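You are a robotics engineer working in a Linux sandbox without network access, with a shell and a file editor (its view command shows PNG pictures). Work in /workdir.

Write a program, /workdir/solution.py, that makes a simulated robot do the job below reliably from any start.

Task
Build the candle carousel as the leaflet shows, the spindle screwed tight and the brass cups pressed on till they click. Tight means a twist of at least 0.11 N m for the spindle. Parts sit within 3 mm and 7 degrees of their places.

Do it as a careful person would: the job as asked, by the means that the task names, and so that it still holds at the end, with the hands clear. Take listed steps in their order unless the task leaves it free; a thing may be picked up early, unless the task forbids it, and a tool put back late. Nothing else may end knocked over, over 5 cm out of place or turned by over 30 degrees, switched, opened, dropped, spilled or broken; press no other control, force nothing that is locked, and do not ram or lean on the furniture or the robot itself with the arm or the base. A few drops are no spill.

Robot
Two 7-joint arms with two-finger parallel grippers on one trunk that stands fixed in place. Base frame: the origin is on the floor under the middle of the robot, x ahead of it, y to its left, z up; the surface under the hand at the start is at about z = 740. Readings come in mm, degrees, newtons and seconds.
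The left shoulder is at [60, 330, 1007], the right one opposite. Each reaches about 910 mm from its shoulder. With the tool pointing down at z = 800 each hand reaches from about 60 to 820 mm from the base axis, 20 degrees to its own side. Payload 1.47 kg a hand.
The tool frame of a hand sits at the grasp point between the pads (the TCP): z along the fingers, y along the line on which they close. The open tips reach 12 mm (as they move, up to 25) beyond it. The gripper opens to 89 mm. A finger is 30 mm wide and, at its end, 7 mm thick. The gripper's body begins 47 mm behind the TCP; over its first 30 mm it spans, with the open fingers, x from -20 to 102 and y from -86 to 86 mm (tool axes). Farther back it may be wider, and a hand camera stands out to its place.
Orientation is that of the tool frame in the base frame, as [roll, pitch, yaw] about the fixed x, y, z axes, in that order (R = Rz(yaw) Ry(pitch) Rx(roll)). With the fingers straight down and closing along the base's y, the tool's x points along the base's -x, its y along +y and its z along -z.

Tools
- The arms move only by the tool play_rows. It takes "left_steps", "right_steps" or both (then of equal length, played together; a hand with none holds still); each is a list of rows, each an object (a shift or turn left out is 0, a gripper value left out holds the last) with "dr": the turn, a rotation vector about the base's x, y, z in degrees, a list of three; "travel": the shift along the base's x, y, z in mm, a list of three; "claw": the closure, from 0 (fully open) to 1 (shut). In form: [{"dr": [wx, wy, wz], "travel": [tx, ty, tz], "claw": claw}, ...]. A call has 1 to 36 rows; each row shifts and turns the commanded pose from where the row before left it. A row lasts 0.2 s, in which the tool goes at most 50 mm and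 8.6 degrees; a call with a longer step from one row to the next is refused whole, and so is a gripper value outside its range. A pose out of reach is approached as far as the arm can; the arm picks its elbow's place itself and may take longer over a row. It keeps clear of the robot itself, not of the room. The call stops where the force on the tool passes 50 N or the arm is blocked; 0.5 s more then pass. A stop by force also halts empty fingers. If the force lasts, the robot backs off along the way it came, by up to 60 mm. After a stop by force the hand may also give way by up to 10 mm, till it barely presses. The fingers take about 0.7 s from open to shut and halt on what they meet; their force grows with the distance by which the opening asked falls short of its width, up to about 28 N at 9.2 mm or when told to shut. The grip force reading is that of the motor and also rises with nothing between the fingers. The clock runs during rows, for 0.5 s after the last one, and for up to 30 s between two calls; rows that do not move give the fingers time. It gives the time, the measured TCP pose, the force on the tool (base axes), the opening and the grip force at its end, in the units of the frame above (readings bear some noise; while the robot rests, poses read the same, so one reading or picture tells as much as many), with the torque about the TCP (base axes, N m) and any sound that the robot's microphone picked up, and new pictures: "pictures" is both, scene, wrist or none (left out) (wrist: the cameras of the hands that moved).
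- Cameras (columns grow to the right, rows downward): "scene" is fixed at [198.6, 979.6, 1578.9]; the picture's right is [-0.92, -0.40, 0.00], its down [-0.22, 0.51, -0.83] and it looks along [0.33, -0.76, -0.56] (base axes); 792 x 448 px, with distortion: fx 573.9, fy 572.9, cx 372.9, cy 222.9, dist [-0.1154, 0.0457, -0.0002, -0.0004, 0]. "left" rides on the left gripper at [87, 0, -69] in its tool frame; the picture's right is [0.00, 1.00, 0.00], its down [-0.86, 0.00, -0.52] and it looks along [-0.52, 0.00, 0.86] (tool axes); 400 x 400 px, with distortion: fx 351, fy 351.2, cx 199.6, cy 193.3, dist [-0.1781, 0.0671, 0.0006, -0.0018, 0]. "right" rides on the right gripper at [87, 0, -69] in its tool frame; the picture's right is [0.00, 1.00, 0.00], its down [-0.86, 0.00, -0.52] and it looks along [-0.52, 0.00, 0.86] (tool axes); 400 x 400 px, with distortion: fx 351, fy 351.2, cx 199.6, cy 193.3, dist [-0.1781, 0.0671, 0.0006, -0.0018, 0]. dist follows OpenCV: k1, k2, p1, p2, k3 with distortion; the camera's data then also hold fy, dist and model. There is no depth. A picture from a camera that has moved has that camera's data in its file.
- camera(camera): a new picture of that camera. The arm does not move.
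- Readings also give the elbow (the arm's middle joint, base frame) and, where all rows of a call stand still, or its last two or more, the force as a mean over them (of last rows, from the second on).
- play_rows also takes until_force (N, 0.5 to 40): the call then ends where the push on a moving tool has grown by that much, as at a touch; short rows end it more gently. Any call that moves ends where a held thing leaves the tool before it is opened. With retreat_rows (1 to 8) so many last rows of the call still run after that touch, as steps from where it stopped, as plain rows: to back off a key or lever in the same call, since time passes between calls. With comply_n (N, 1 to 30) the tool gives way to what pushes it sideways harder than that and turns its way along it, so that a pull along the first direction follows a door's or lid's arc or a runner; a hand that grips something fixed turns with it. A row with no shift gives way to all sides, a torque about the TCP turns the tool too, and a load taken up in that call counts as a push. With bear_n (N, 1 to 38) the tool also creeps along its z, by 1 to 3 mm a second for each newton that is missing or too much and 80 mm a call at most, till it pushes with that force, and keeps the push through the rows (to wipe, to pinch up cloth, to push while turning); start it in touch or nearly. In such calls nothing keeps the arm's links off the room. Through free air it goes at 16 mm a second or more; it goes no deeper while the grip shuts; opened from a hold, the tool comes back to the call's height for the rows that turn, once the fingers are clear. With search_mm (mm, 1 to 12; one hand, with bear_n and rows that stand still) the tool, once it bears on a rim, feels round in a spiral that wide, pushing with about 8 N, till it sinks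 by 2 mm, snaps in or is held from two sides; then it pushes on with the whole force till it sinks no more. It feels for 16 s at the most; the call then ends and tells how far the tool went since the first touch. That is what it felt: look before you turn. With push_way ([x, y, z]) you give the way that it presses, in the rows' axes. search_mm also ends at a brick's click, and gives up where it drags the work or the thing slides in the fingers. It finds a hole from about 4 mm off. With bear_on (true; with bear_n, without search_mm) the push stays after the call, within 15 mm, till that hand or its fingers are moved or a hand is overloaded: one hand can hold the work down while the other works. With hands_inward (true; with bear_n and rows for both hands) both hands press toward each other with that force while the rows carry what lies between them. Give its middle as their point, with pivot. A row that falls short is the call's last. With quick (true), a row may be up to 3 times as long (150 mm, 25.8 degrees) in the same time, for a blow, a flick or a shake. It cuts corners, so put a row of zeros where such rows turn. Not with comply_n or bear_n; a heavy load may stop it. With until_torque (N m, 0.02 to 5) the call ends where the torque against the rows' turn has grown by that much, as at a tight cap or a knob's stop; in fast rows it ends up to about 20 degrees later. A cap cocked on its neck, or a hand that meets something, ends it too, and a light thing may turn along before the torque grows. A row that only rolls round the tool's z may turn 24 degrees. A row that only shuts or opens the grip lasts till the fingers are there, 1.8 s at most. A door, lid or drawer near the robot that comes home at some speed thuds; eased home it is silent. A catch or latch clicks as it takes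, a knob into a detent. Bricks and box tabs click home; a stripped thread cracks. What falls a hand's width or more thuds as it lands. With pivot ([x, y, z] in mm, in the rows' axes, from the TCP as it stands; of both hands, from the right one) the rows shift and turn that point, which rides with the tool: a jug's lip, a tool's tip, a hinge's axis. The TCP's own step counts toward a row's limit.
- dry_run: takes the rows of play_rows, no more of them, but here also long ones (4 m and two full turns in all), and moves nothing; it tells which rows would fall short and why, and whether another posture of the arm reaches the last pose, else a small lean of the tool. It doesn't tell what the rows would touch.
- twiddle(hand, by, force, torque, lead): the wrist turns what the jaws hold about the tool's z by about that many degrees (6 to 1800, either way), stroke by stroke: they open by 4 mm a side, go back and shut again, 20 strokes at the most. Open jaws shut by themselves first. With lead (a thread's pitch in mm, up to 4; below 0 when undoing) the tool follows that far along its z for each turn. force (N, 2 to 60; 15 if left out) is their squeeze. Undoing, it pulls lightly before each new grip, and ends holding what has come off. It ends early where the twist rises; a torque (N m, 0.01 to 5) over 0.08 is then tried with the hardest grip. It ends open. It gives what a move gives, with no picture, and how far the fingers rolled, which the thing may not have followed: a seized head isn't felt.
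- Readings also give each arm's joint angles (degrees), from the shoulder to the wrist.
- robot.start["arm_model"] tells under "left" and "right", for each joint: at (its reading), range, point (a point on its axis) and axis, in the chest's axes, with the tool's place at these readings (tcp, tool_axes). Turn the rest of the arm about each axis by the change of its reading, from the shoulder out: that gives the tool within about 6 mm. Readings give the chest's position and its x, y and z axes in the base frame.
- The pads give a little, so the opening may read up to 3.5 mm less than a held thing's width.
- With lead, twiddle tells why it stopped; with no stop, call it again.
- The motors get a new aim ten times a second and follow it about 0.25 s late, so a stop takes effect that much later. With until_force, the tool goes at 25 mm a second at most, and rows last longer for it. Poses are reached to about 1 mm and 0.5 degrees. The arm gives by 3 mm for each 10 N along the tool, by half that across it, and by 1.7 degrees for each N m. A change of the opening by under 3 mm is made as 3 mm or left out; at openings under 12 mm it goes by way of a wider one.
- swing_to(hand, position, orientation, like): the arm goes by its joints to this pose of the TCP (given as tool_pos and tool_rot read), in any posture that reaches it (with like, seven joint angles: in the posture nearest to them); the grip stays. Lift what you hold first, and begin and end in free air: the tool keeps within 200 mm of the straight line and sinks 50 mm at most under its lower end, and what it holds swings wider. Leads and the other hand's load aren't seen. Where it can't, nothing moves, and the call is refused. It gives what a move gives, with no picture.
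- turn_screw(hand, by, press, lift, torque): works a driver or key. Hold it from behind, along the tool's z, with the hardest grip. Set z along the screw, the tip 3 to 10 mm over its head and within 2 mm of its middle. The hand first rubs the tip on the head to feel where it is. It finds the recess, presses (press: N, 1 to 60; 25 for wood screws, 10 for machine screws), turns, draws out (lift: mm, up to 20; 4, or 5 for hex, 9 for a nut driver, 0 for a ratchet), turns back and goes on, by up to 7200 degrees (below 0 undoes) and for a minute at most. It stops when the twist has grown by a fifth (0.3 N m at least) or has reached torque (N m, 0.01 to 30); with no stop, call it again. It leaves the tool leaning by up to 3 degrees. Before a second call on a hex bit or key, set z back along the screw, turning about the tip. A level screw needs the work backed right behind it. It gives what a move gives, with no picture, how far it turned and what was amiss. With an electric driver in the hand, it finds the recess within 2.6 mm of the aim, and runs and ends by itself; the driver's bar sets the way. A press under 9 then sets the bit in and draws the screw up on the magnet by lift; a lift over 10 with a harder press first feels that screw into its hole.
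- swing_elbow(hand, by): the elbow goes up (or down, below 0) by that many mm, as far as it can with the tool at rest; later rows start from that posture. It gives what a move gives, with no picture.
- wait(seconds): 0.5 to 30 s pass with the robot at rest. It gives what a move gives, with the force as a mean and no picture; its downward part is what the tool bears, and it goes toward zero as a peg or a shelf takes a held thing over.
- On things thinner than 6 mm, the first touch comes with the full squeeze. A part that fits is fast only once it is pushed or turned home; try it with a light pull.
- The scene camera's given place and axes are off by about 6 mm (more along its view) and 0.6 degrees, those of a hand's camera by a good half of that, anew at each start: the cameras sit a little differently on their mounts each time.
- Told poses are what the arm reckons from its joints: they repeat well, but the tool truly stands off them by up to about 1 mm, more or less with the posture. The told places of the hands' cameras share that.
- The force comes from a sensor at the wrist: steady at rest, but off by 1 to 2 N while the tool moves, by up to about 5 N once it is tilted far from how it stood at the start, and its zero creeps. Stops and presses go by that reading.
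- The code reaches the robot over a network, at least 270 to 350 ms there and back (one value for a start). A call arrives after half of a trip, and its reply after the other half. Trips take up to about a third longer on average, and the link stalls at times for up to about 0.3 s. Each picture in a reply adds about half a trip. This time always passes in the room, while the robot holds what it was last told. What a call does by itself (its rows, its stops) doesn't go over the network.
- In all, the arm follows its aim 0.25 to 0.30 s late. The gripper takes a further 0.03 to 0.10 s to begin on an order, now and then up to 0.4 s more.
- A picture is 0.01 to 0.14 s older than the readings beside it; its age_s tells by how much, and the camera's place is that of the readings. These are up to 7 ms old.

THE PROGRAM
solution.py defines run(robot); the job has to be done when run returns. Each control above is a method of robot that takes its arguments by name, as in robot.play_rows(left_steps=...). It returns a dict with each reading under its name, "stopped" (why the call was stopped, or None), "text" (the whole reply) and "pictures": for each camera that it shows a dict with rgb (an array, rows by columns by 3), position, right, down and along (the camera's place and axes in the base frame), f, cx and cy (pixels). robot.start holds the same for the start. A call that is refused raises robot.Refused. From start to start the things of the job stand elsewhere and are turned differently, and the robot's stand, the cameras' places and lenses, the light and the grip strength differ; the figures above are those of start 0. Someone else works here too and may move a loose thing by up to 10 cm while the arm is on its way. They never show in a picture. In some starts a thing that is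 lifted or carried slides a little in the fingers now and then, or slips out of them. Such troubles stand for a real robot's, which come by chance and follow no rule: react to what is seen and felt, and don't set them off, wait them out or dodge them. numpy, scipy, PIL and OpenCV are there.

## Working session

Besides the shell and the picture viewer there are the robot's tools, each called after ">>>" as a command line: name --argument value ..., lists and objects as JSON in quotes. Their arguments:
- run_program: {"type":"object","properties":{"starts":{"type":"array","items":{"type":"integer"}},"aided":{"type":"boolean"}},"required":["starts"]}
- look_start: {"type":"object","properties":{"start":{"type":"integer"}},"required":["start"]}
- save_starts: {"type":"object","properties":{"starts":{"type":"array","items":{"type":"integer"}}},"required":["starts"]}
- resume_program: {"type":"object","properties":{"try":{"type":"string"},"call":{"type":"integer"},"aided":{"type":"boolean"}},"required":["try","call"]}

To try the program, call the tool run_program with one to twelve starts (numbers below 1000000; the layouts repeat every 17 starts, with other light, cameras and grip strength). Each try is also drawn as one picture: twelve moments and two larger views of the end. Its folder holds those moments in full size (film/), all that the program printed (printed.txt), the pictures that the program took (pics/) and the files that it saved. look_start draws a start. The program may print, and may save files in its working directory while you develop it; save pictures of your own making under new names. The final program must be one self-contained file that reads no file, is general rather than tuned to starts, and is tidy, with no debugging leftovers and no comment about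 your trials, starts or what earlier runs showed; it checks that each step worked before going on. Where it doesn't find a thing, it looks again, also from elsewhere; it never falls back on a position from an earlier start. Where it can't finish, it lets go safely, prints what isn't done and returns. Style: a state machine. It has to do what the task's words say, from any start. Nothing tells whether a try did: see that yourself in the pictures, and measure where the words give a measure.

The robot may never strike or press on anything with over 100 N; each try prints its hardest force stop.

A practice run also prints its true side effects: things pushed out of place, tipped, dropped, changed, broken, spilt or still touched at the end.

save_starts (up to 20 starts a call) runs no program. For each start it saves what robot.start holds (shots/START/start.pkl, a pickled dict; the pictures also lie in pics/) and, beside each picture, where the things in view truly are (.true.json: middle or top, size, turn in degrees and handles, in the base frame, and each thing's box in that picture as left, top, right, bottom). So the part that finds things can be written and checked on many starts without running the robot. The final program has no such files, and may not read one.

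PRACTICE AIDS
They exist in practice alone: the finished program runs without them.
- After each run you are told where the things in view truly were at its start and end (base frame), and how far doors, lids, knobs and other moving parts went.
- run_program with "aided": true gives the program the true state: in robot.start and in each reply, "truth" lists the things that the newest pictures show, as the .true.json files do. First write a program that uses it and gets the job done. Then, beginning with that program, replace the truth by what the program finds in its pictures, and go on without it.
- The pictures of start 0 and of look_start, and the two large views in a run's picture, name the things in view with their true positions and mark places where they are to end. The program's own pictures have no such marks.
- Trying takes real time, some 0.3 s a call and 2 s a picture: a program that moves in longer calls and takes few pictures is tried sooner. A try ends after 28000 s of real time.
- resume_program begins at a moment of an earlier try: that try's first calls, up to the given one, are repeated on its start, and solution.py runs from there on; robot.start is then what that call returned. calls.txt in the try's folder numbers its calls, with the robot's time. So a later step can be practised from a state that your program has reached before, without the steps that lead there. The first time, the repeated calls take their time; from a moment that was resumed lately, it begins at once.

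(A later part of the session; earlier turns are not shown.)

```bash
cd /workdir/dev; cat m6_job.py
```

```text
# ---------------------------------------------------------------- the job, as a state machine

HOVER, THREAD = 12.0, 6.0


class Job:
    """Each state is a method that does its part, checks it, and returns the next state."""

    def __init__(self, robot):
        self.cell = Cell(robot)
        self.eyes = Eyes(self.cell)
        self.thing = self.seat = self.stance = None
        self.views, self.failed = [], []
        self.surveys = self.rounds = self.effort = self.troubles = 0
        self.base_placed = self.tight = False

    def run(self, state):
        while state:
            dbg_state(self, state)
            try:
                state = state()
            except Trouble as trouble:
                print(f"{state.__name__}: {trouble}")
                state = None

    @property
    def base(self):
        return self.cell.all_of(BASE)[0]

    def mounted(self, kind):
        return [thing for thing in self.cell.all_of(kind) if thing.host]

    def open_seats(self):
        """The kind of part and the seats (host, offset) of the leaflet's first unfinished step."""
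        hubs = self.mounted(HUB)
        steps = [(SPINDLE, [(self.base, pose(EZ * BASE_TOP))]),
                 (CUP, [(self.base, pose(stud)) for stud in STUDS]),
                 (CANDLE, [(cup, pose(EZ * CUP_FLOOR)) for cup in self.mounted(CUP)]),
                 (HUB, [(spindle, pose(EZ * HUB_SEAT)) for spindle in self.mounted(SPINDLE)]),
                 (VANE, [(hub, slot) for hub in hubs for slot in SLOTS[0::2]]),
                 (VANE, [(hub, slot) for hub in hubs for slot in SLOTS[1::2]])]
        for kind, seats in steps:
            seats = [(host, offset) for host, offset in seats
                     if not any(t.host is host and norm(t.offset[:3, 3] - offset[:3, 3]) < 12 for t in self.mounted(kind))]
            if seats:
                return kind, seats
        return None, []

    def base_spots(self):
        """Places for the base as (cost, pose): in reach of both hands, with room round it, above all to the vanes."""
        base, cell = self.base, self.cell
        grid = np.r_[np.mgrid[370:600:15, -150:240:15, TABLE:TABLE + 1].reshape(3, -1).T, [base.pose[:3, 3]]]
        costs = sum(0.004 * np.maximum(0, norm(grid[:, :2] - shoulder[:2]) - 560) ** 2 for shoulder in SHOULDER.values())
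        costs += 6 * (norm(grid - base.pose[:3, 3]) > 1) + 0.002 * np.maximum(0, 400 - grid[:, 0]) ** 2
        for cloud, wanted in [(t.cloud, 230 if t.kind is VANE else 140) for t in cell.things if t is not base] + [(cell.room.cloud, 120)]:
            gap = cKDTree(cloud[:, :2]).query(grid[:, :2])[0]
            costs += 0.002 * np.maximum(0, wanted - gap) ** 2 + 1000 * (gap < 97)
        return [(costs[k], pose(grid[k], base.pose[:3, :3])) for k in np.argsort(costs)[:6]]

    def planner(self):
        if self.thing.kind is BASE:
            return Planner(self.cell, self.thing, self.spots)
        return Planner(self.cell, self.thing, [(0, host.pose @ offset) for host, offset in self.open_seats()[1]])

    # ---- getting to know the workplace

    def orient(self):
        cell = self.cell
        views = [cell.view_of(name, picture) for name, picture in cell.reading["pictures"].items()]
        elsewhere = [200, 320, 60]
        while not self.eyes.find_room(views):
            if not elsewhere:
                raise Trouble("the racks are not to be seen")
            views += self.eyes.look_at("left", [640, elsewhere.pop(0), TABLE], (430,), (56, 48), lambda sight: abs(heading(sight)))
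        return self.survey

    def survey(self):
        cell = self.cell
        self.views = self.eyes.survey((0, 40, -40)[self.surveys % 3])
        self.surveys += 1
        if not cell.things:
            cell.things = [Thing(CANDLE, cell.room.pose @ pose(hole)) for hole in Room.HOLES]
        self.eyes.take_stock(self.views, np.array([600, 0]), 900)
        if not cell.all_of(BASE):
            raise Trouble("the base is not to be seen")
        cell.floor = TABLE + 55
        return self.calibrate if cell.doubt > 1 else self.choose

    def calibrate(self):
        cell = self.cell
        self.eyes.calibrate(self.base)
        for view in self.views:
            view.place(cell.mounts[view.name])
            view.doubt = 1.5
        racks = Body(Room.RACKS, cell.room.pose, LEVEL)
        fit([racks], self.views, cell.shapes()[:-1])
        dbg("room", racks.pose[:3, 3], heading(racks.pose[:, 0]), racks.support, racks.count)
        if racks.good(0.5, 60):
            cell.room = Room(racks.pose)
        self.eyes.take_stock(self.views, np.array([600, 0]), 900)
        return self.choose

    # ---- fetching a part

    def choose(self):
        if not self.base_placed:
            self.spots, self.thing = self.base_spots(), self.base
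            dbg("base spots", [(c, T[:2, 3]) for c, T in self.spots[:3]])
            if norm(self.spots[0][1][:3, 3] - self.base.pose[:3, 3]) > 1:
                return self.locate
            self.base_placed = True
        if self.mounted(SPINDLE) and not self.tight:
            return self.tighten
        kind, seats = self.open_seats()
        if not kind:
            return self.inspect
        loose = [thing for thing in self.cell.all_of(kind) if thing.loose]
        if not loose:
            return self.survey
        self.thing = min(loose, key=lambda thing: norm(thing.spot - self.base.spot) + 300 * thing.failures)
        return self.locate

    def locate(self):
        kind, spot = self.thing.kind, self.thing.spot
        self.views = self.eyes.look_twice(marks_of(self.thing), (230, 280) if kind.reach < 80 else (290, 250), [self.thing])
        seen = [thing for thing in self.eyes.take_stock(self.views, spot, 150) if thing.kind is kind]
        if not seen:
            return self.survey
        self.thing = min(seen, key=lambda thing: norm(thing.spot - spot))
        return self.pick if norm(self.thing.spot - spot) < 40 else self.locate

    def pick(self):
        cell, thing = self.cell, self.thing
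        stance = self.planner().pick(self.failed)
        if not stance:
            raise Trouble(f"no grasp for the {thing.kind.name}")
        hand, grasp = stance.hand, stance.grasp
        dbg("pick", hand, thing.kind.grasps.index(grasp), stance.cost, stance.q, stance.tool[:3, 2])
        cell.park(OTHER[hand])
        cell.set_opening(hand, grasp.opening)
        cell.go(hand, stance.back)
        view = cell.look(hand)
        evidence = [Evidence(view, cell.shapes([thing]))]
        body = self.eyes.refit(thing, self.views + [view], evidence, view)
        dbg("  before", body.support, body.count, body.match, apart(body.pose, thing.pose))
        if not body.good() or body.match < 0.4 or norm(put(body.pose, thing.kind.anchor) - thing.spot) > 5:
            return self.locate
        part = like(thing.kind, body.pose, stance.part)
        self.close_on(hand, grasp, part @ grasp.tool)
        thing.rest, thing.hand, thing.grasp = part[:3, :3], hand, grasp
        thing.in_hand = grasp.in_hand if not np.allclose(grasp.in_hand @ grasp.tool, np.eye(4)) else inv(cell.tool(hand)) @ part
        cell.move(hand, shifted(cell.tool(hand), EZ * 25), 5)
        return self.bring

    def close_on(self, hand, grasp, tool):
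        """Go in along the fingers and shut them."""
        cell = self.cell
        cell.move(hand, drawn_back(tool, 35), within=0.6)
        stop = cell.glide(hand, tool, 5, until_force=8)
        dbg("  in", stop, (inv(tool) @ cell.tool(hand))[:3, 3], cell.force(hand))
        if apart(tool, cell.tool(hand))[0] > 3:
            raise Trouble(f"the {hand} hand met something on its way in")
        cell.set_opening(hand, 0)
        dbg("  shut", cell.reading[hand + "_opening"], grasp.width, cell.reading[hand + "_grip_force"], cell.force(hand))
        if not grasp.width - 4.5 < cell.opening(hand) < grasp.width + 2.5:
            raise Trouble(f"the {hand} hand shut to {cell.opening(hand):.0f} mm on a width of {grasp.width} mm")

    def hand_over(self):
        cell, thing, giver = self.cell, self.thing, self.thing.hand
        meeting = self.planner().meeting()
        if not meeting:
            return self.put_down
        taker, grasp = OTHER[giver], meeting.onward.grasp
        dbg("meeting", meeting.cost, meeting.tool[:3, 3], meeting.tool[:3, 2], meeting.onward.tool[:3, 2], meeting.q, meeting.onward.q)
        cell.go(giver, meeting.q)
        cell.set_opening(taker, grasp.opening)
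        planned = meeting.onward.tool @ grasp.in_hand
        wish = lambda sight: 0.01 * (angle(sight, meeting.onward.tool[:3, 2]) - 70) ** 2
        views = [cell.look(giver)] + self.eyes.look_at(taker, marks_of(thing), (240, 290), STEEP + (20, 5), wish, [thing])
        self.eyes.measure_held(thing, views, views[0])
        tool = like(thing.kind, thing.pose, planned) @ grasp.tool
        back = follow(taker, meeting.onward.back, drawn_back(tool))
        if back is None or not self.hands_fit(giver, grasp, tool):
            return self.hand_over
        cell.go(taker, back, False)
        views.append(cell.look(taker))
        body = self.eyes.held_body(thing, views, views[-1])
        part = like(thing.kind, body.pose, planned)
        if not self.hands_fit(giver, grasp, part @ grasp.tool):
            return self.hand_over
        self.close_on(taker, grasp, part @ grasp.tool)
        cell.set_opening(giver, thing.grasp.opening)
        thing.hand, thing.grasp, thing.in_hand = taker, grasp, inv(cell.tool(taker)) @ part
        cell.move(giver, drawn_back(cell.tool(giver)), 12)
        return self.bring

    def hands_fit(self, giver, grasp, tool):
        return box_gap(grasp.boxes, put(inv(tool) @ self.cell.tool(giver), box_points(self.thing.grasp.boxes))) > 4

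    # ---- mounting it

    def bring(self):
        cell, thing, hand = self.cell, self.thing, self.thing.hand
        planner = self.planner()
        self.stance = thing.grasp.fitting and planner.placing(hand, thing.grasp, thing.in_hand, planner.goals, cell.joints(hand))
        if not self.stance:
            return self.hand_over
        dbg("bring", self.stance.cost, self.stance.q, self.stance.tool[:3, 2])
        above = follow(hand, self.stance.q, shifted(self.stance.tool, EZ * (thing.kind.depth + HOVER)))
        cell.go(hand, above)
        if thing.kind is BASE:
            self.lower_and_let_go(self.stance.tool)
            self.base_placed = True
            return self.find_carousel
        self.seat = min(self.open_seats()[1], key=lambda seat: norm((seat[0].pose @ seat[1] - self.stance.part)[:3, 3]))
        return self.aim

    def lower_and_let_go(self, tool):
        cell, thing, hand = self.cell, self.thing, self.thing.hand
        stop = cell.glide(hand, shifted(tool, EZ * -3), 2, until_force=4)
        dbg("  lowered", stop, cell.tool(hand)[2, 3] - tool[2, 3], cell.force(hand))
        self.let_go()

    def let_go(self):
        cell, thing, hand = self.cell, self.thing, self.thing.hand
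        cell.set_opening(hand, thing.grasp.opening)
        thing.hand = None
        cell.move(hand, drawn_back(cell.tool(hand)), 12)

    def find_carousel(self):
        carousel = [thing for thing in self.cell.things if thing.host or thing is self.base]
        views = self.eyes.look_twice(marks_of(self.base), (270, 320), carousel)
        if not self.eyes.track_base(self.base, views):
            return self.survey
        return self.choose

    def goal_tool(self):
        host, offset = self.seat
        return like(self.thing.kind, host.pose @ offset, self.thing.pose) @ inv(self.thing.in_hand)

    def aim(self):
        cell, thing, hand, (host, offset) = self.cell, self.thing, self.thing.hand, self.seat
        foot = put(thing.pose, thing.kind.foot)
        marks = foot + np.array([(0, 0, z) for z in (14, 6, -4, -HOVER, -HOVER - 4)])
        own = cell.tool(hand)[:3, :3] @ LENS[:3, 2]
        wish = lambda sight: 25 * (unit(sight[:2]) @ unit(own[:2])) ** 2
        side = self.eyes.look_at(OTHER[hand], marks, (230, 280), SHALLOW, wish, [thing, host])
        for _ in range(4):
            views = [cell.look(hand)] + (side or [cell.look(OTHER[hand])])
            side = []
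            if not self.eyes.measure_held(thing, views, views[0], host):
                raise Trouble("host lost")
            hover = shifted(self.goal_tool(), EZ * (thing.kind.depth + 5))
            off, twist = apart(hover @ thing.in_hand, thing.pose)
            dbg("  aim", (hover @ thing.in_hand - thing.pose)[:3, 3], twist)
            cell.move(hand, hover, 4, 0.3)
            if off < 1.5 and twist < 1.5:
                return self.mount
        raise Trouble("aim")

    def height(self):
        """How far the held part is above its seat."""
        return (self.cell.tool(self.thing.hand) - self.goal_tool())[2, 3]

    def mount(self):
        cell, thing, hand, (host, offset) = self.cell, self.thing, self.thing.hand, self.seat
        stop = cell.glide(hand, shifted(self.goal_tool(), EZ * -2), 2, until_force=5)
        dbg("  touch", bool(stop), self.height(), cell.force(hand))
        if thing.kind is not SPINDLE:
            return None
        if self.height() > THREAD + 2.5:
            raise Trouble("on the rim")
        self.catch_thread()
        self.let_go()
        thing.host, thing.offset = host, offset
        return self.choose

    def catch_thread(self):
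        """Turn the spindle back as far as the wrist goes, then forward, pressing lightly."""
        cell, hand = self.cell, self.thing.hand
        pivot = (self.thing.pose - cell.tool(hand))[:3, 3].tolist()
        back = round((cell.joints(hand)[6] * MIRROR[hand][6] + 120) / 8)
        for rows in ([{"dr": [0, 0, 8]}] * back, [{"dr": [0, 0, -8]}] * 31):
            stop = cell.play(hand, rows, bear_n=4, pivot=pivot)
            dbg("  thread", stop, self.height(), cell.force(hand), cell.joints(hand))

    def tighten(self):
        cell, spindle = self.cell, self.mounted(SPINDLE)[0]
        grasp, seat = next(g for g in SPINDLE.grasps if g.fitting), self.base.pose @ pose(EZ * (BASE_TOP + 2))
        planner = Planner(cell, spindle, [(0, seat)])
        middle = np.array([0, 0, 0, 120, 0, 70, 0])
        stances = [planner.placing(hand, grasp, grasp.in_hand, planner.goals, middle * [1, 1, 1, 1, 1, 1, 1]) for hand in HANDS]
        stance = min(filter(None, stances), key=lambda s: s.cost)
        hand = stance.hand
        cell.park(OTHER[hand])
        cell.set_opening(hand, grasp.opening)
        cell.go(hand, stance.back)
        view = cell.look(hand)
        if not self.eyes.track_base(self.base, [view], view):
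            return self.find_carousel
        tool = pose(self.base.pose[:3, 3] - seat[:3, 3] + EZ * (BASE_TOP + 2)) @ stance.tool
        dbg("  tighten", hand, stance.q, tool[:3, 3] - stance.tool[:3, 3])
        self.close_on(hand, grasp, tool)
        self.rounds += 1
        if self.rounds % 2:
            left = 360 * THREAD if self.rounds == 1 else 500
            while left > 30:
                left -= max(90, cell.call("twiddle", hand=hand, by=min(left, 720), force=15, lead=1.0)["fingers rolled"])
                dbg("  twiddle", left, cell.reading["stopped"], cell.tool(hand)[:3, 3] - tool[:3, 3])
                cell.move(hand, pose(tool[:3, 3], align(cell.tool(hand)[:3, 2], -EZ) @ cell.tool(hand)[:3, :3]), 5, 0.5)
        else:
            zero, twists = cell.reading[hand + "_ft_torque"][2], []
            while not self.tight and len(twists) < 24:
                cell.play(hand, [{"dr": [0, 0, -1.2]}] * 4, bear_n=min(11 + self.rounds, 19))
                twists.append(cell.reading[hand + "_ft_torque"][2] - zero)
                self.tight = len(twists) > 1 and min(twists[-2:]) > 0.165
            dbg("  twists", zero, twists)
        cell.set_opening(hand, grasp.opening)
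        cell.move(hand, drawn_back(cell.tool(hand)), 12)
        return self.find_carousel if self.tight else self.tighten

    def put_down(self):
        raise Trouble("put_down")

    def inspect(self):
        return None


def run(robot):
    job = Job(robot)
    job.run(job.orient)
```

```bash
cd /workdir/dev; cat m2_view.py m2b_fit.py
```

```text
# ---------------------------------------------------------------- pictures


def ramp(x, zero, one):
    return np.clip((x - zero) / (one - zero), 0, 1)


class View:
    """One picture: where its camera stood, and how much each pixel looks like each material."""

    def __init__(self, picture, name, screens, doubt, mount=None, white=None):
        self.name, self.screens, self.doubt, self.drift = name, screens, doubt, np.zeros(3)
        axes = np.array([picture[k] for k in ("right", "down", "along")], float).T
        self.told = pose(picture["position"], Rotation.from_matrix(axes).as_matrix())
        self.place(np.eye(4) if mount is None else mount)
        self.f = np.array([picture["f"], picture.get("fy", picture["f"])], float)
        self.centre = np.array([picture["cx"], picture["cy"]], float)
        self.dist = np.array(picture.get("dist", [0] * 5), float)
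        image = cv2.GaussianBlur(np.asarray(picture["rgb"], np.float32), (0, 0), 0.7)
        self.size = np.array(image.shape[1::-1])
        self.white = self.table_colour(image) if white is None else white
        image = image / self.white.astype(np.float32)
        self.image = image / np.float32(np.percentile(image[..., 1], 60))
        self.maps = self.materials()

    def place(self, mount):
        self.pose = self.told @ mount
        self.eye = self.pose[:3, 3]

    def table_colour(self, image):
        grid = np.mgrid[4:self.size[0]:6, 4:self.size[1]:6].reshape(2, -1).T
        pixels = image[grid[:, 1], grid[:, 0]]
        spots = self.on_level(grid, TABLE)
        plain = (np.ptp(pixels, axis=1) < 0.3 * pixels.max(1)) & (pixels[:, 1] > 0.6 * np.median(pixels[:, 1]))
        table = plain & (abs(spots[:, 0] - 520) < 260) & (abs(spots[:, 1]) < 470)
        pixels = pixels[table if table.sum() > 100 else plain]
        return np.median(pixels / pixels[:, 1:2], axis=0)

    def materials(self):
        r, g, b = np.moveaxis(self.image, -1, 0)
        rich = (r - b) / (r + 0.04)
        hue = np.degrees(np.arctan2(g - b, r - g))
        tinted = ramp(rich, 0.14, 0.28) * ramp(r - b, 0.04, 0.09)
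        maps = np.empty(r.shape + (6,), np.float32)
        maps[..., RED] = tinted * ramp(hue, 19, 11) * ramp(hue, -40, -25)
        maps[..., WALNUT] = tinted * ramp(hue, 12, 19) * ramp(hue, 43, 37) * ramp(rich, 0.72, 0.62)
        maps[..., WOOD] = tinted * ramp(hue, 35, 42) * ramp(hue, 80, 68) * ramp(rich, 0.68, 0.58)
        maps[..., GOLD] = ramp(rich, 0.54, 0.66) * ramp(hue, 28, 40) * ramp(r - b, 0.06, 0.14)
        maps[..., BLACK] = (1 - tinted) * ramp(g, 0.62, 0.45)
        maps[..., GREY] = (1 - tinted) * ramp(g, 0.3, 0.5)
        return maps

    def flat(self, points):
        """Points on the ideal picture plane, and their depths."""
        local = (points - self.eye) @ self.pose[:3, :3]
        return local[..., :2] / np.maximum(local[..., 2:], 1.0), local[..., 2]

    def distort(self, xy):
        k1, k2, p1, p2 = self.dist[:4]
        x, y = np.moveaxis(np.clip(xy, -2, 2), -1, 0)
        rr = x * x + y * y
        gain = 1 + rr * (k1 + k2 * rr)
        bent = np.stack([x * gain + 2 * p1 * x * y + p2 * (rr + 2 * x * x),
                         y * gain + 2 * p2 * x * y + p1 * (rr + 2 * y * y)], -1)
        return bent * self.f + self.centre

    def pixels(self, points):
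        xy, depth = self.flat(np.asarray(points, float))
        return np.where(depth[..., None] > 10, self.distort(xy), -99.0)

    def within(self, pixels, margin=2):
        return ((pixels >= margin) & (pixels <= self.size - 1 - margin)).all(-1)

    def directions(self, xy):
        return np.c_[xy, np.ones(len(xy))] @ self.pose[:3, :3].T

    def rays(self, pixels):
        ideal = cv2.undistortPoints(((np.reshape(pixels, (-1, 2)) - self.centre) / self.f)[:, None], np.eye(3), self.dist)
        return self.directions(ideal[:, 0])

    def on_level(self, pixels, z):
        rays = self.rays(pixels)
        return self.eye + rays * ((z - self.eye[2]) / np.minimum(rays[:, 2], -1e-3))[:, None]

    @staticmethod
    def sample(image, pixels):
        flat = pixels.reshape(-1, 2).astype(np.float32)
        rows = np.zeros((-(-len(flat) // 512) * 512, 2), np.float32)
        rows[:len(flat)] = flat
        out = cv2.remap(image, rows.reshape(-1, 512, 2), None, cv2.INTER_LINEAR, borderMode=cv2.BORDER_REPLICATE)
        return out.reshape(len(rows), -1)[:len(flat)].reshape(pixels.shape[:-1] + image.shape[2:])

    def shows(self, points, screens):
        """Which of the points lie in the picture with nothing in front of them."""
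        flat = points.reshape(-1, 3)
        clear = cast(self.eye, self.screens + screens, flat - self.eye)[0] > 1
        return (clear & self.within(self.pixels(flat))).reshape(points.shape[:-1])

    def outline(self, solids, T, screens, spacing=4.0):
        """Visible points where a model's material ends: model points, picture normals, materials, origins."""
        found = []
        for index, solid in enumerate(solids):
            xy, depth = self.flat(put(T, solid.corners))
            if not solid.crisp or depth.min() < 12:
                continue
            a = cv2.convexHull(xy.astype(np.float32) * 1000, returnPoints=False)[:, 0]
            b = np.roll(a, -1)
            side = xy[b] - xy[a]
            ends = np.cumsum(norm(side) * self.f[0])
            marks = np.arange(0.5, max(8, min(150, int(ends[-1] / spacing))))
            marks *= ends[-1] / len(marks)
            k = np.searchsorted(ends, marks)
            share = 1 - (ends[k] - marks) / (norm(side[k]) * self.f[0])
            normal = unit(side[k][:, ::-1] * [1, -1])
            normal *= np.sign((normal * (xy[a[k]] - xy.mean(0))).sum(1))[:, None]
            points = solid.corners[a[k]] + share[:, None] * (solid.corners[b[k]] - solid.corners[a[k]])
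            found.append(np.c_[points, normal, np.full(len(k), solid.material), np.full(len(k), index), a[k], b[k], share])
        if not found:
            return np.zeros((0, 10))
        found = np.concatenate(found)
        found = found[self.within(self.pixels(put(T, found[:, :3])), 4)]
        xy = self.flat(put(T, found[:, :3]))[0]
        step = found[:, 3:5] / self.f[0]
        shapes = [(solids, T)] + list(screens)
        inner = cast(self.eye, shapes, self.directions(xy - 0.3 * step))
        outer = cast(self.eye, shapes, self.directions(xy + 2.0 * step))
        depth = self.flat(put(T, found[:, :3]))[1]
        clear = (outer[0] > depth - 1) | (outer[2] < len(solids))
        return found[(inner[2] == found[:, 6]) & (outer[1] != found[:, 5]) & clear]

    def edges(self, outline, T, reach):
        """For each outline point, the offset (pixels) to the matching edge in the picture, or nan."""
        steps = np.arange(-reach - 3, reach + 3.1, 0.5)
        xy = self.flat(put(T, outline[:, :3]))[0]
        pixels = self.distort(xy[:, None] + outline[:, None, 3:5] * steps[None, :, None] / self.f[0])
        colour = self.sample(self.image, pixels) @ np.array([[1, 0, 0.12], [-1, 1, 0.12], [0, -1, 0.12]])
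        member = np.zeros(pixels.shape[:2])
        for material in np.unique(outline[:, 5]).astype(int):
            rows = outline[:, 5] == material
            member[rows] = self.sample(np.ascontiguousarray(self.maps[..., material]), pixels[rows])
        slope = norm(np.roll(colour, 1, 1) - np.roll(colour, -1, 1))
        inside = np.maximum(np.roll(member, 2, 1), np.roll(member, 4, 1))
        fall = np.clip(inside - np.minimum(np.roll(member, -3, 1), np.roll(member, -5, 1)), 0, 1)
        peak = (slope >= np.roll(slope, 1, 1)) & (slope > np.roll(slope, -1, 1)) & (abs(steps) <= reach)
        merit = np.sqrt(slope) * fall * peak * (fall > 0.3) * self.within(pixels) * np.exp(-0.5 * (steps / reach) ** 2)
        rows, k = np.arange(len(outline)), np.clip(merit.argmax(1), 1, len(steps) - 2)
        before, at, after = (slope[rows, k + d] for d in (-1, 0, 1))
        offset = steps[k] + 0.25 * (after - before) / np.maximum(2 * at - before - after, 1e-9)
        return np.where(merit[rows, k] > 0.04, offset, np.nan)

    def slopes(self, points, normals):
        """How fast points move along their picture normals (pixels per mm), as base-frame vectors."""
        xy, depth = self.flat(points)
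        return np.c_[normals, -(normals * xy).sum(1)] @ self.pose[:3, :3].T * (self.f[0] / depth)[:, None]


# ---------------------------------------------------------------- fitting shapes to pictures

LOOSE = (8.0, 8.0, 8.0, 10.0, 10.0, 10.0)
LEVEL = (8.0, 8.0, 0.6, 0.15, 0.15, 10.0)
FIXED = (1e-3,) * 6


class Body:
    """A shape whose pose is being fitted. 'spread' is the doubt about it along and about 'axes'.

    It shows in one picture only if that is named; with 'feet', the lowest of them likely touches the table.
    """

    def __init__(self, solids, T, spread=LOOSE, axes=None, pivot=None, only=None, feet=None):
        self.solids, self.pose, self.spread, self.only, self.feet = solids, T.copy(), np.array(spread, float), only, feet
        self.axes = np.eye(3) if axes is None else axes
        self.pivot = np.mean([s.middle for s in solids], axis=0) if pivot is None else pivot
        self.support, self.count, self.match, self.in_sight = 0.0, 0, 0.0, 0.0

    def good(self, support=0.6, count=15):
        return self.support >= support and self.count >= count

    def rate(self, kind, evidence):
        """Note how well the colours bear the pose out; returns the area that they confirm."""
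        confirmed, self.in_sight = weigh(evidence, kind.skin, self.pose[None, :3, :3], self.pose[None, :3, 3])[:, 0]
        self.match = confirmed / max(self.in_sight, 1)
        return confirmed


def fit(bodies, views, screens=(), reaches=(10, 6, 3, 2), datum=None, mounts=None):
    """Move the bodies till their outlines lie on the pictures' edges.

    Each picture but the datum may shift a little, since an arm stands off its told pose. With mounts
    (a pose for each hand's camera) the cameras' places on their mounts are fitted too.
    """
    names = list(mounts or ())
    first_view, first_mount = 6 * len(bodies), 6 * len(bodies) + 4 * len(views)
    spread = np.concatenate([b.spread for b in bodies] + [[1e-3 if v is datum else v.doubt] * 3 + [0.3] for v in views]
                            + [[4, 4, 4, 0.5, 0.5, 0.5]] * len(names))
    total = np.zeros(len(spread))
    for final, reach in [(False, r) for r in reaches] + [(True, 2)]:
        rows, offsets, weights, tallies = [], [], [], np.zeros((len(bodies), 2))
        for (i, body), (j, view) in itertools.product(enumerate(bodies), enumerate(views)):
            if body.only not in (None, view):
                continue
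            drift = total[first_view + 4 * j:][:4]
            view.drift = drift[:3].copy()
            T = body.pose if body.only else shifted(body.pose, drift[:3])
            hiding = list(screens) + [(b.solids, shifted(b.pose, drift[:3])) for b in bodies if b is not body and not b.only]
            outline = view.outline(body.solids, T, [] if body.only else view.screens + hiding)
            if len(outline) < 3:
                continue
            offset = view.edges(outline, T, reach) - drift[3]
            tallies[i] += (abs(offset) < 1.3).sum(), len(offset)
            outline, offset = outline[np.isfinite(offset)], offset[np.isfinite(offset)]
            points = put(T, outline[:, :3])
            slope = view.slopes(points, outline[:, 3:5])
            row = np.zeros((len(points), len(spread)))
            row[:, 6 * i:6 * i + 6] = np.c_[slope @ body.axes, np.radians(np.cross(points - put(T, body.pivot), slope)) @ body.axes]
            if not body.only:
                row[:, first_view + 4 * j:][:, :4] = np.c_[slope, np.ones(len(points))]
            if view.name in names:
                axes = view.pose[:3, :3]
                row[:, first_mount + 6 * names.index(view.name):][:, :6] = \
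                    -np.c_[slope @ axes, np.radians(np.cross(points - view.eye, slope)) @ axes]
            rows.append(row)
            offsets.append(offset)
            weights.append(np.full(len(offset), 4 * min(1, 50 / max(len(offset), 1))))
        for body, (matched, count) in zip(bodies, tallies):
            body.support, body.count = matched / max(count, 1), int(matched)
        if final or not rows:
            return
        for i, body in enumerate(bodies):
            foot = None if body.feet is None else min(put(body.pose, body.feet), key=lambda point: point[2])
            if foot is not None and foot[2] < TABLE + 1 + views[0].doubt:
                rows.append(np.zeros((1, len(spread))))
                rows[-1][0, 6 * i:6 * i + 6] = 0.5 * np.r_[EZ, np.radians(np.cross(foot - put(body.pose, body.pivot), EZ))]
                offsets.append([0.5 * (TABLE - foot[2])])
                weights.append([4 if foot[2] > TABLE - 1 else 40])
        rows, offsets, weights = np.concatenate(rows), np.concatenate(offsets), np.concatenate(weights)
        step = np.zeros(len(spread))
        for scale in (1.0, 0.6, 0.35, 0.25, 0.25):
            weighted = rows.T * (weights / (1 + ((offsets - rows @ step) / max(0.5, scale * reach)) ** 2))
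            step = np.linalg.solve(weighted @ rows + np.diag(spread ** -2), weighted @ offsets - total * spread ** -2)
        total += step
        for i, body in enumerate(bodies):
            move, spin = step[6 * i:6 * i + 6].reshape(2, 3) @ body.axes.T
            body.pose = shifted(turned(body.pose, turn(spin), put(body.pose, body.pivot)), move)
        for k, name in enumerate(names):
            move, spin = step[first_mount + 6 * k:][:6].reshape(2, 3)
            mounts[name] = mounts[name] @ pose(move, turn(spin))
        for view in views:
            if view.name in names:
                view.place(mounts[view.name])


class Evidence:
    """What speaks for and against each material at each pixel, with known things left out."""

    CELL = 3

    def __init__(self, view, known):
        self.view, self.cells = view, -(-view.size // self.CELL)[::-1]
        self.rays = view.rays((np.indices(self.cells)[::-1].reshape(2, -1).T + 0.5) * self.CELL - 0.5)
        self.depth = np.full(view.size[::-1], 1e5, np.float32)
        self.taken = np.zeros(view.maps.shape, bool)
        self.explain(view.screens + known)

    def explain(self, shapes):
        def spread(cells):
            grown = cv2.dilate(cells.reshape(*self.cells, -1).astype(np.float32), np.ones((3, 3)))
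            return grown.repeat(self.CELL, 0).repeat(self.CELL, 1)[:self.view.size[1], :self.view.size[0]]

        depth, material, number = cast(self.view.eye, shapes, self.rays)
        self.depth = np.minimum(self.depth, -spread(-np.minimum(depth, 1e5)))
        self.taken |= spread((number >= 0)[:, None] & ((material[:, None] == range(6)) | np.isin(material, (GREY, BLACK))[:, None])) > 0
        maps = self.view.maps
        self.votes = maps * np.where(self.taken, 0.5, 1.3).astype(np.float32) - 0.3 - 0.7 * maps[..., GREY:GREY + 1]
        self.free = maps * ~(self.taken | self.taken[..., WOOD:WOOD + 1])

    def seeds(self, material, height, spacing):
        """Rays through unexplained pixels of a material, about 'spacing' mm apart at that height."""
        mask = cv2.blur(np.ascontiguousarray(self.free[..., material]), (3, 3)) > 0.6
        pixels = np.argwhere(mask)[::2, ::-1].astype(float)
        if not len(pixels):
            return np.zeros((0, 3))
        spots = self.view.on_level(pixels, height)
        spots = spots[norm(spots - self.view.eye) < 1600]
        return spots[np.unique((spots / spacing).round(), axis=0, return_index=True)[1]]

    def weigh(self, surface, rotations, positions):
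        """For each pose, the area (mm2) that the picture confirms less the area it denies, and the area in sight."""
        points = np.einsum("nij,kj->nki", rotations, surface[:, :3]) + positions[:, None]
        sight = unit(np.einsum("nji,nj->ni", rotations, self.view.eye - points.mean(1)))
        area = np.maximum(sight @ surface[:, 3:6].T, 0) * surface[:, 7]
        xy, depth = self.view.flat(points)
        pixels = self.view.distort(xy)
        u, v = np.moveaxis(np.clip(pixels.round(), 0, self.view.size - 1).astype(int), -1, 0)
        area = area * self.view.within(pixels, 0) * (depth > 10) * (self.depth[v, u] > depth - 4)
        return (self.votes[v, u, surface[:, 6].astype(int)] * area).sum(1), area.sum(1)


def weigh(evidence, surface, rotations, positions):
    total = np.zeros((2, len(positions)))
    for start in range(0, len(positions), 4000):
        part = slice(start, start + 4000)
        for item in evidence:
            total[:, part] += item.weigh(surface, rotations[part], positions[part])
    return total


def polish(kind, evidence, T, grounded):
    """Random search round a pose for the best match of areas."""
    rng = np.random.default_rng(1)
    rotation, anchor = T[:3, :3], put(T, kind.anchor)
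    for scale in (1.0, 0.7, 0.5, 0.35, 0.2):
        noise = rng.normal(0, scale, (160, 6)) * np.repeat([4.0, min(12, 500 / kind.reach)], 3) * (np.arange(160) > 0)[:, None]
        rotations, anchors = turn(noise[:, 3:]) @ rotation, anchor + noise[:, :3]
        positions = anchors - rotations @ kind.anchor
        score = weigh(evidence, kind.skin, rotations, positions)[0]
        if grounded:
            floating = (rotations[:, 2] @ kind.hull.T).min(1) + positions[:, 2] - TABLE
            score -= abs(score.max()) * np.where(floating < 0, -0.03, 0.004) * floating
        best = np.argsort(-score)[:5]
        rotation, anchor = turn(noise[best, 3:].mean(0)) @ rotation, anchors[best].mean(0)
    return pose(anchor - rotation @ kind.anchor, rotation)


def settle(kind, body, views, screens, datum):
    """Fit once more as standing square on the table, if the part nearly does."""
    if kind.stands and angle(body.pose[:3, 2], EZ) < 250 / kind.reach + 4 and abs(body.pose[2, 3] - TABLE) < 7:
        level = turned(body.pose, align(body.pose[:3, 2], EZ), put(body.pose, kind.anchor))
        level[2, 3] = TABLE
        square = Body(kind.solids, level, LEVEL)
        fit([square], views, screens, (6, 4, 2), datum)
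        if square.support > body.support - 0.15:
            return square
    return body


def best_of(kind, evidence, screens, rotations, positions, tries, grounded, datum=None):
    """Polish and fit the most promising of many poses; returns the body that fits best, or None."""
    score = weigh(evidence, kind.skin, rotations, positions)[0] * np.where(kind.stands & (rotations[:, 2, 2] > 0.999), 1.25, 1)
    views, best, merit = [e.view for e in evidence], None, 0
    for _ in range(tries):
        if not len(score) or score.max() < 60:
            break
        k = score.argmax()
        anchors = positions + rotations @ kind.anchor
        alike = angle(rotations[:, :, 2], rotations[k, :, 2]) < 25
        if not kind.round:
            alike &= angle(rotations[:, :, 0], rotations[k, :, 0]) < 25
        score[alike & (norm(anchors - anchors[k]) < max(15, 0.3 * kind.reach))] = -1
        body = Body(kind.solids, polish(kind, evidence, pose(positions[k], rotations[k]), grounded), feet=kind.hull if grounded else None)
        fit([body], views, screens, (8, 5, 3, 2), datum)
        if grounded:
            body = settle(kind, body, views, screens, datum)
        confirmed = body.rate(kind, evidence) * (1.25 if kind.stands and body.pose[2, 2] > 0.999 else 1)
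        if body.good(0.45) and body.match > 0.35 and confirmed * body.support > merit:
            best, merit = body, confirmed * body.support
        if best is body and body.good(0.85, 40) and body.match > 0.75:
            break
    return best


def any_attitude(kind):
    if kind.round:
        return np.array([align(EZ, d) for d in directions(200)])
    return np.array([align(EX, d) @ turn(EX * a) for d in directions(100) for a in range(0, 360, 22)])


def search(kind, evidence, screens, near, radius, thorough=False):
    """Look for a part that rests within 'radius' of a place. Thorough: also leaning or raised in any way."""
    spacing = max(5.0, 0.12 * min(kind.reach, 60))
    found = []
    for item in evidence:
        spots = item.seeds(kind.key, TABLE + 15, spacing)
        spots = spots[norm(spots[:, :2] - near[:2]) < radius + 30]
        if not len(spots):
            continue
        sets = [(spots, kind.rests, (0, 5) if kind.name in ("candle", "vane") else (0,))]
        if thorough:
            crowd = np.array([len(n) for n in cKDTree(spots).query_ball_point(spots, 0.45 * kind.reach)], float)
            cores = []
            while crowd.max() > 1 and len(cores) < 3:
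                close = norm(spots - spots[crowd.argmax()]) < 0.45 * kind.reach
                cores.append(spots[close].mean(0))
                crowd[norm(spots - cores[-1]) < 0.7 * kind.reach] = 0
            sets.append((np.reshape(cores, (-1, 3)), any_attitude(kind), (0, 10, 22)))
        for seeds, rotations, lifts in sets:
            seeds = seeds[np.random.default_rng(2).permutation(len(seeds))[:16000 // len(rotations)]]
            heights = TABLE - (rotations[:, 2] @ (kind.hull - kind.anchor).T).min(1)
            for lift in lifts:
                rays = seeds - item.view.eye
                anchors = item.view.eye + rays[:, None] * ((heights + lift - item.view.eye[2]) / rays[:, 2:])[..., None]
                poses = np.tile(rotations, (len(seeds), 1, 1)), (anchors - rotations @ kind.anchor).reshape(-1, 3)
                score = weigh([item], kind.skin[::2], *poses)[0] - 1e6 * (norm(anchors[..., :2] - near[:2]).ravel() > radius)
                keep = np.argsort(-score)[:400]
                found.append([p[keep[score[keep] > 0]] for p in poses])
    if not found:
        return None
    rotations, positions = (np.concatenate(p) for p in zip(*found))
    return best_of(kind, evidence, screens, rotations, positions, 8 if thorough else 4, True)


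def colour_cue(material):
    return lambda view, pixels: view.sample(np.ascontiguousarray(view.maps[..., material]), pixels)


def slot_cue(view, pixels):
    light = view.sample(np.ascontiguousarray(view.image[..., 0]), pixels)
    return ramp(light / np.percentile(light, 70), 0.75, 0.5)


def spun_to_marks(views, screens, T, marks, span, cue):
    """The pose, turned about its z axis by up to 'span' degrees, at which its marks show best; or None."""
    turns = np.arange(-span - 6, span + 6.1, 0.5)
    spots = put(T, np.einsum("nij,kj->nki", rot_z(turns), marks))
    total, count = np.zeros((2, len(turns)))
    for view in views:
        shown = view.shows(spots + view.drift, screens)
        if shown.any():
            cues = np.zeros(shown.shape)
            cues[shown] = cue(view, view.pixels(spots[shown] + view.drift))
            total, count = total + cues.sum(1), count + shown.sum(1)
    mean = total / (count + 3)
    top = (mean - 0.0008 * abs(turns) - (abs(turns) > span)).argmax()
    if mean[top] < np.percentile(mean, 20) + 0.2:
        return None
    peak = np.maximum(mean - 0.6 * mean[top], 0) * (abs(turns - turns[top]) < 25)
    return T @ pose(rotation=rot_z(turns @ peak / peak.sum()))
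```

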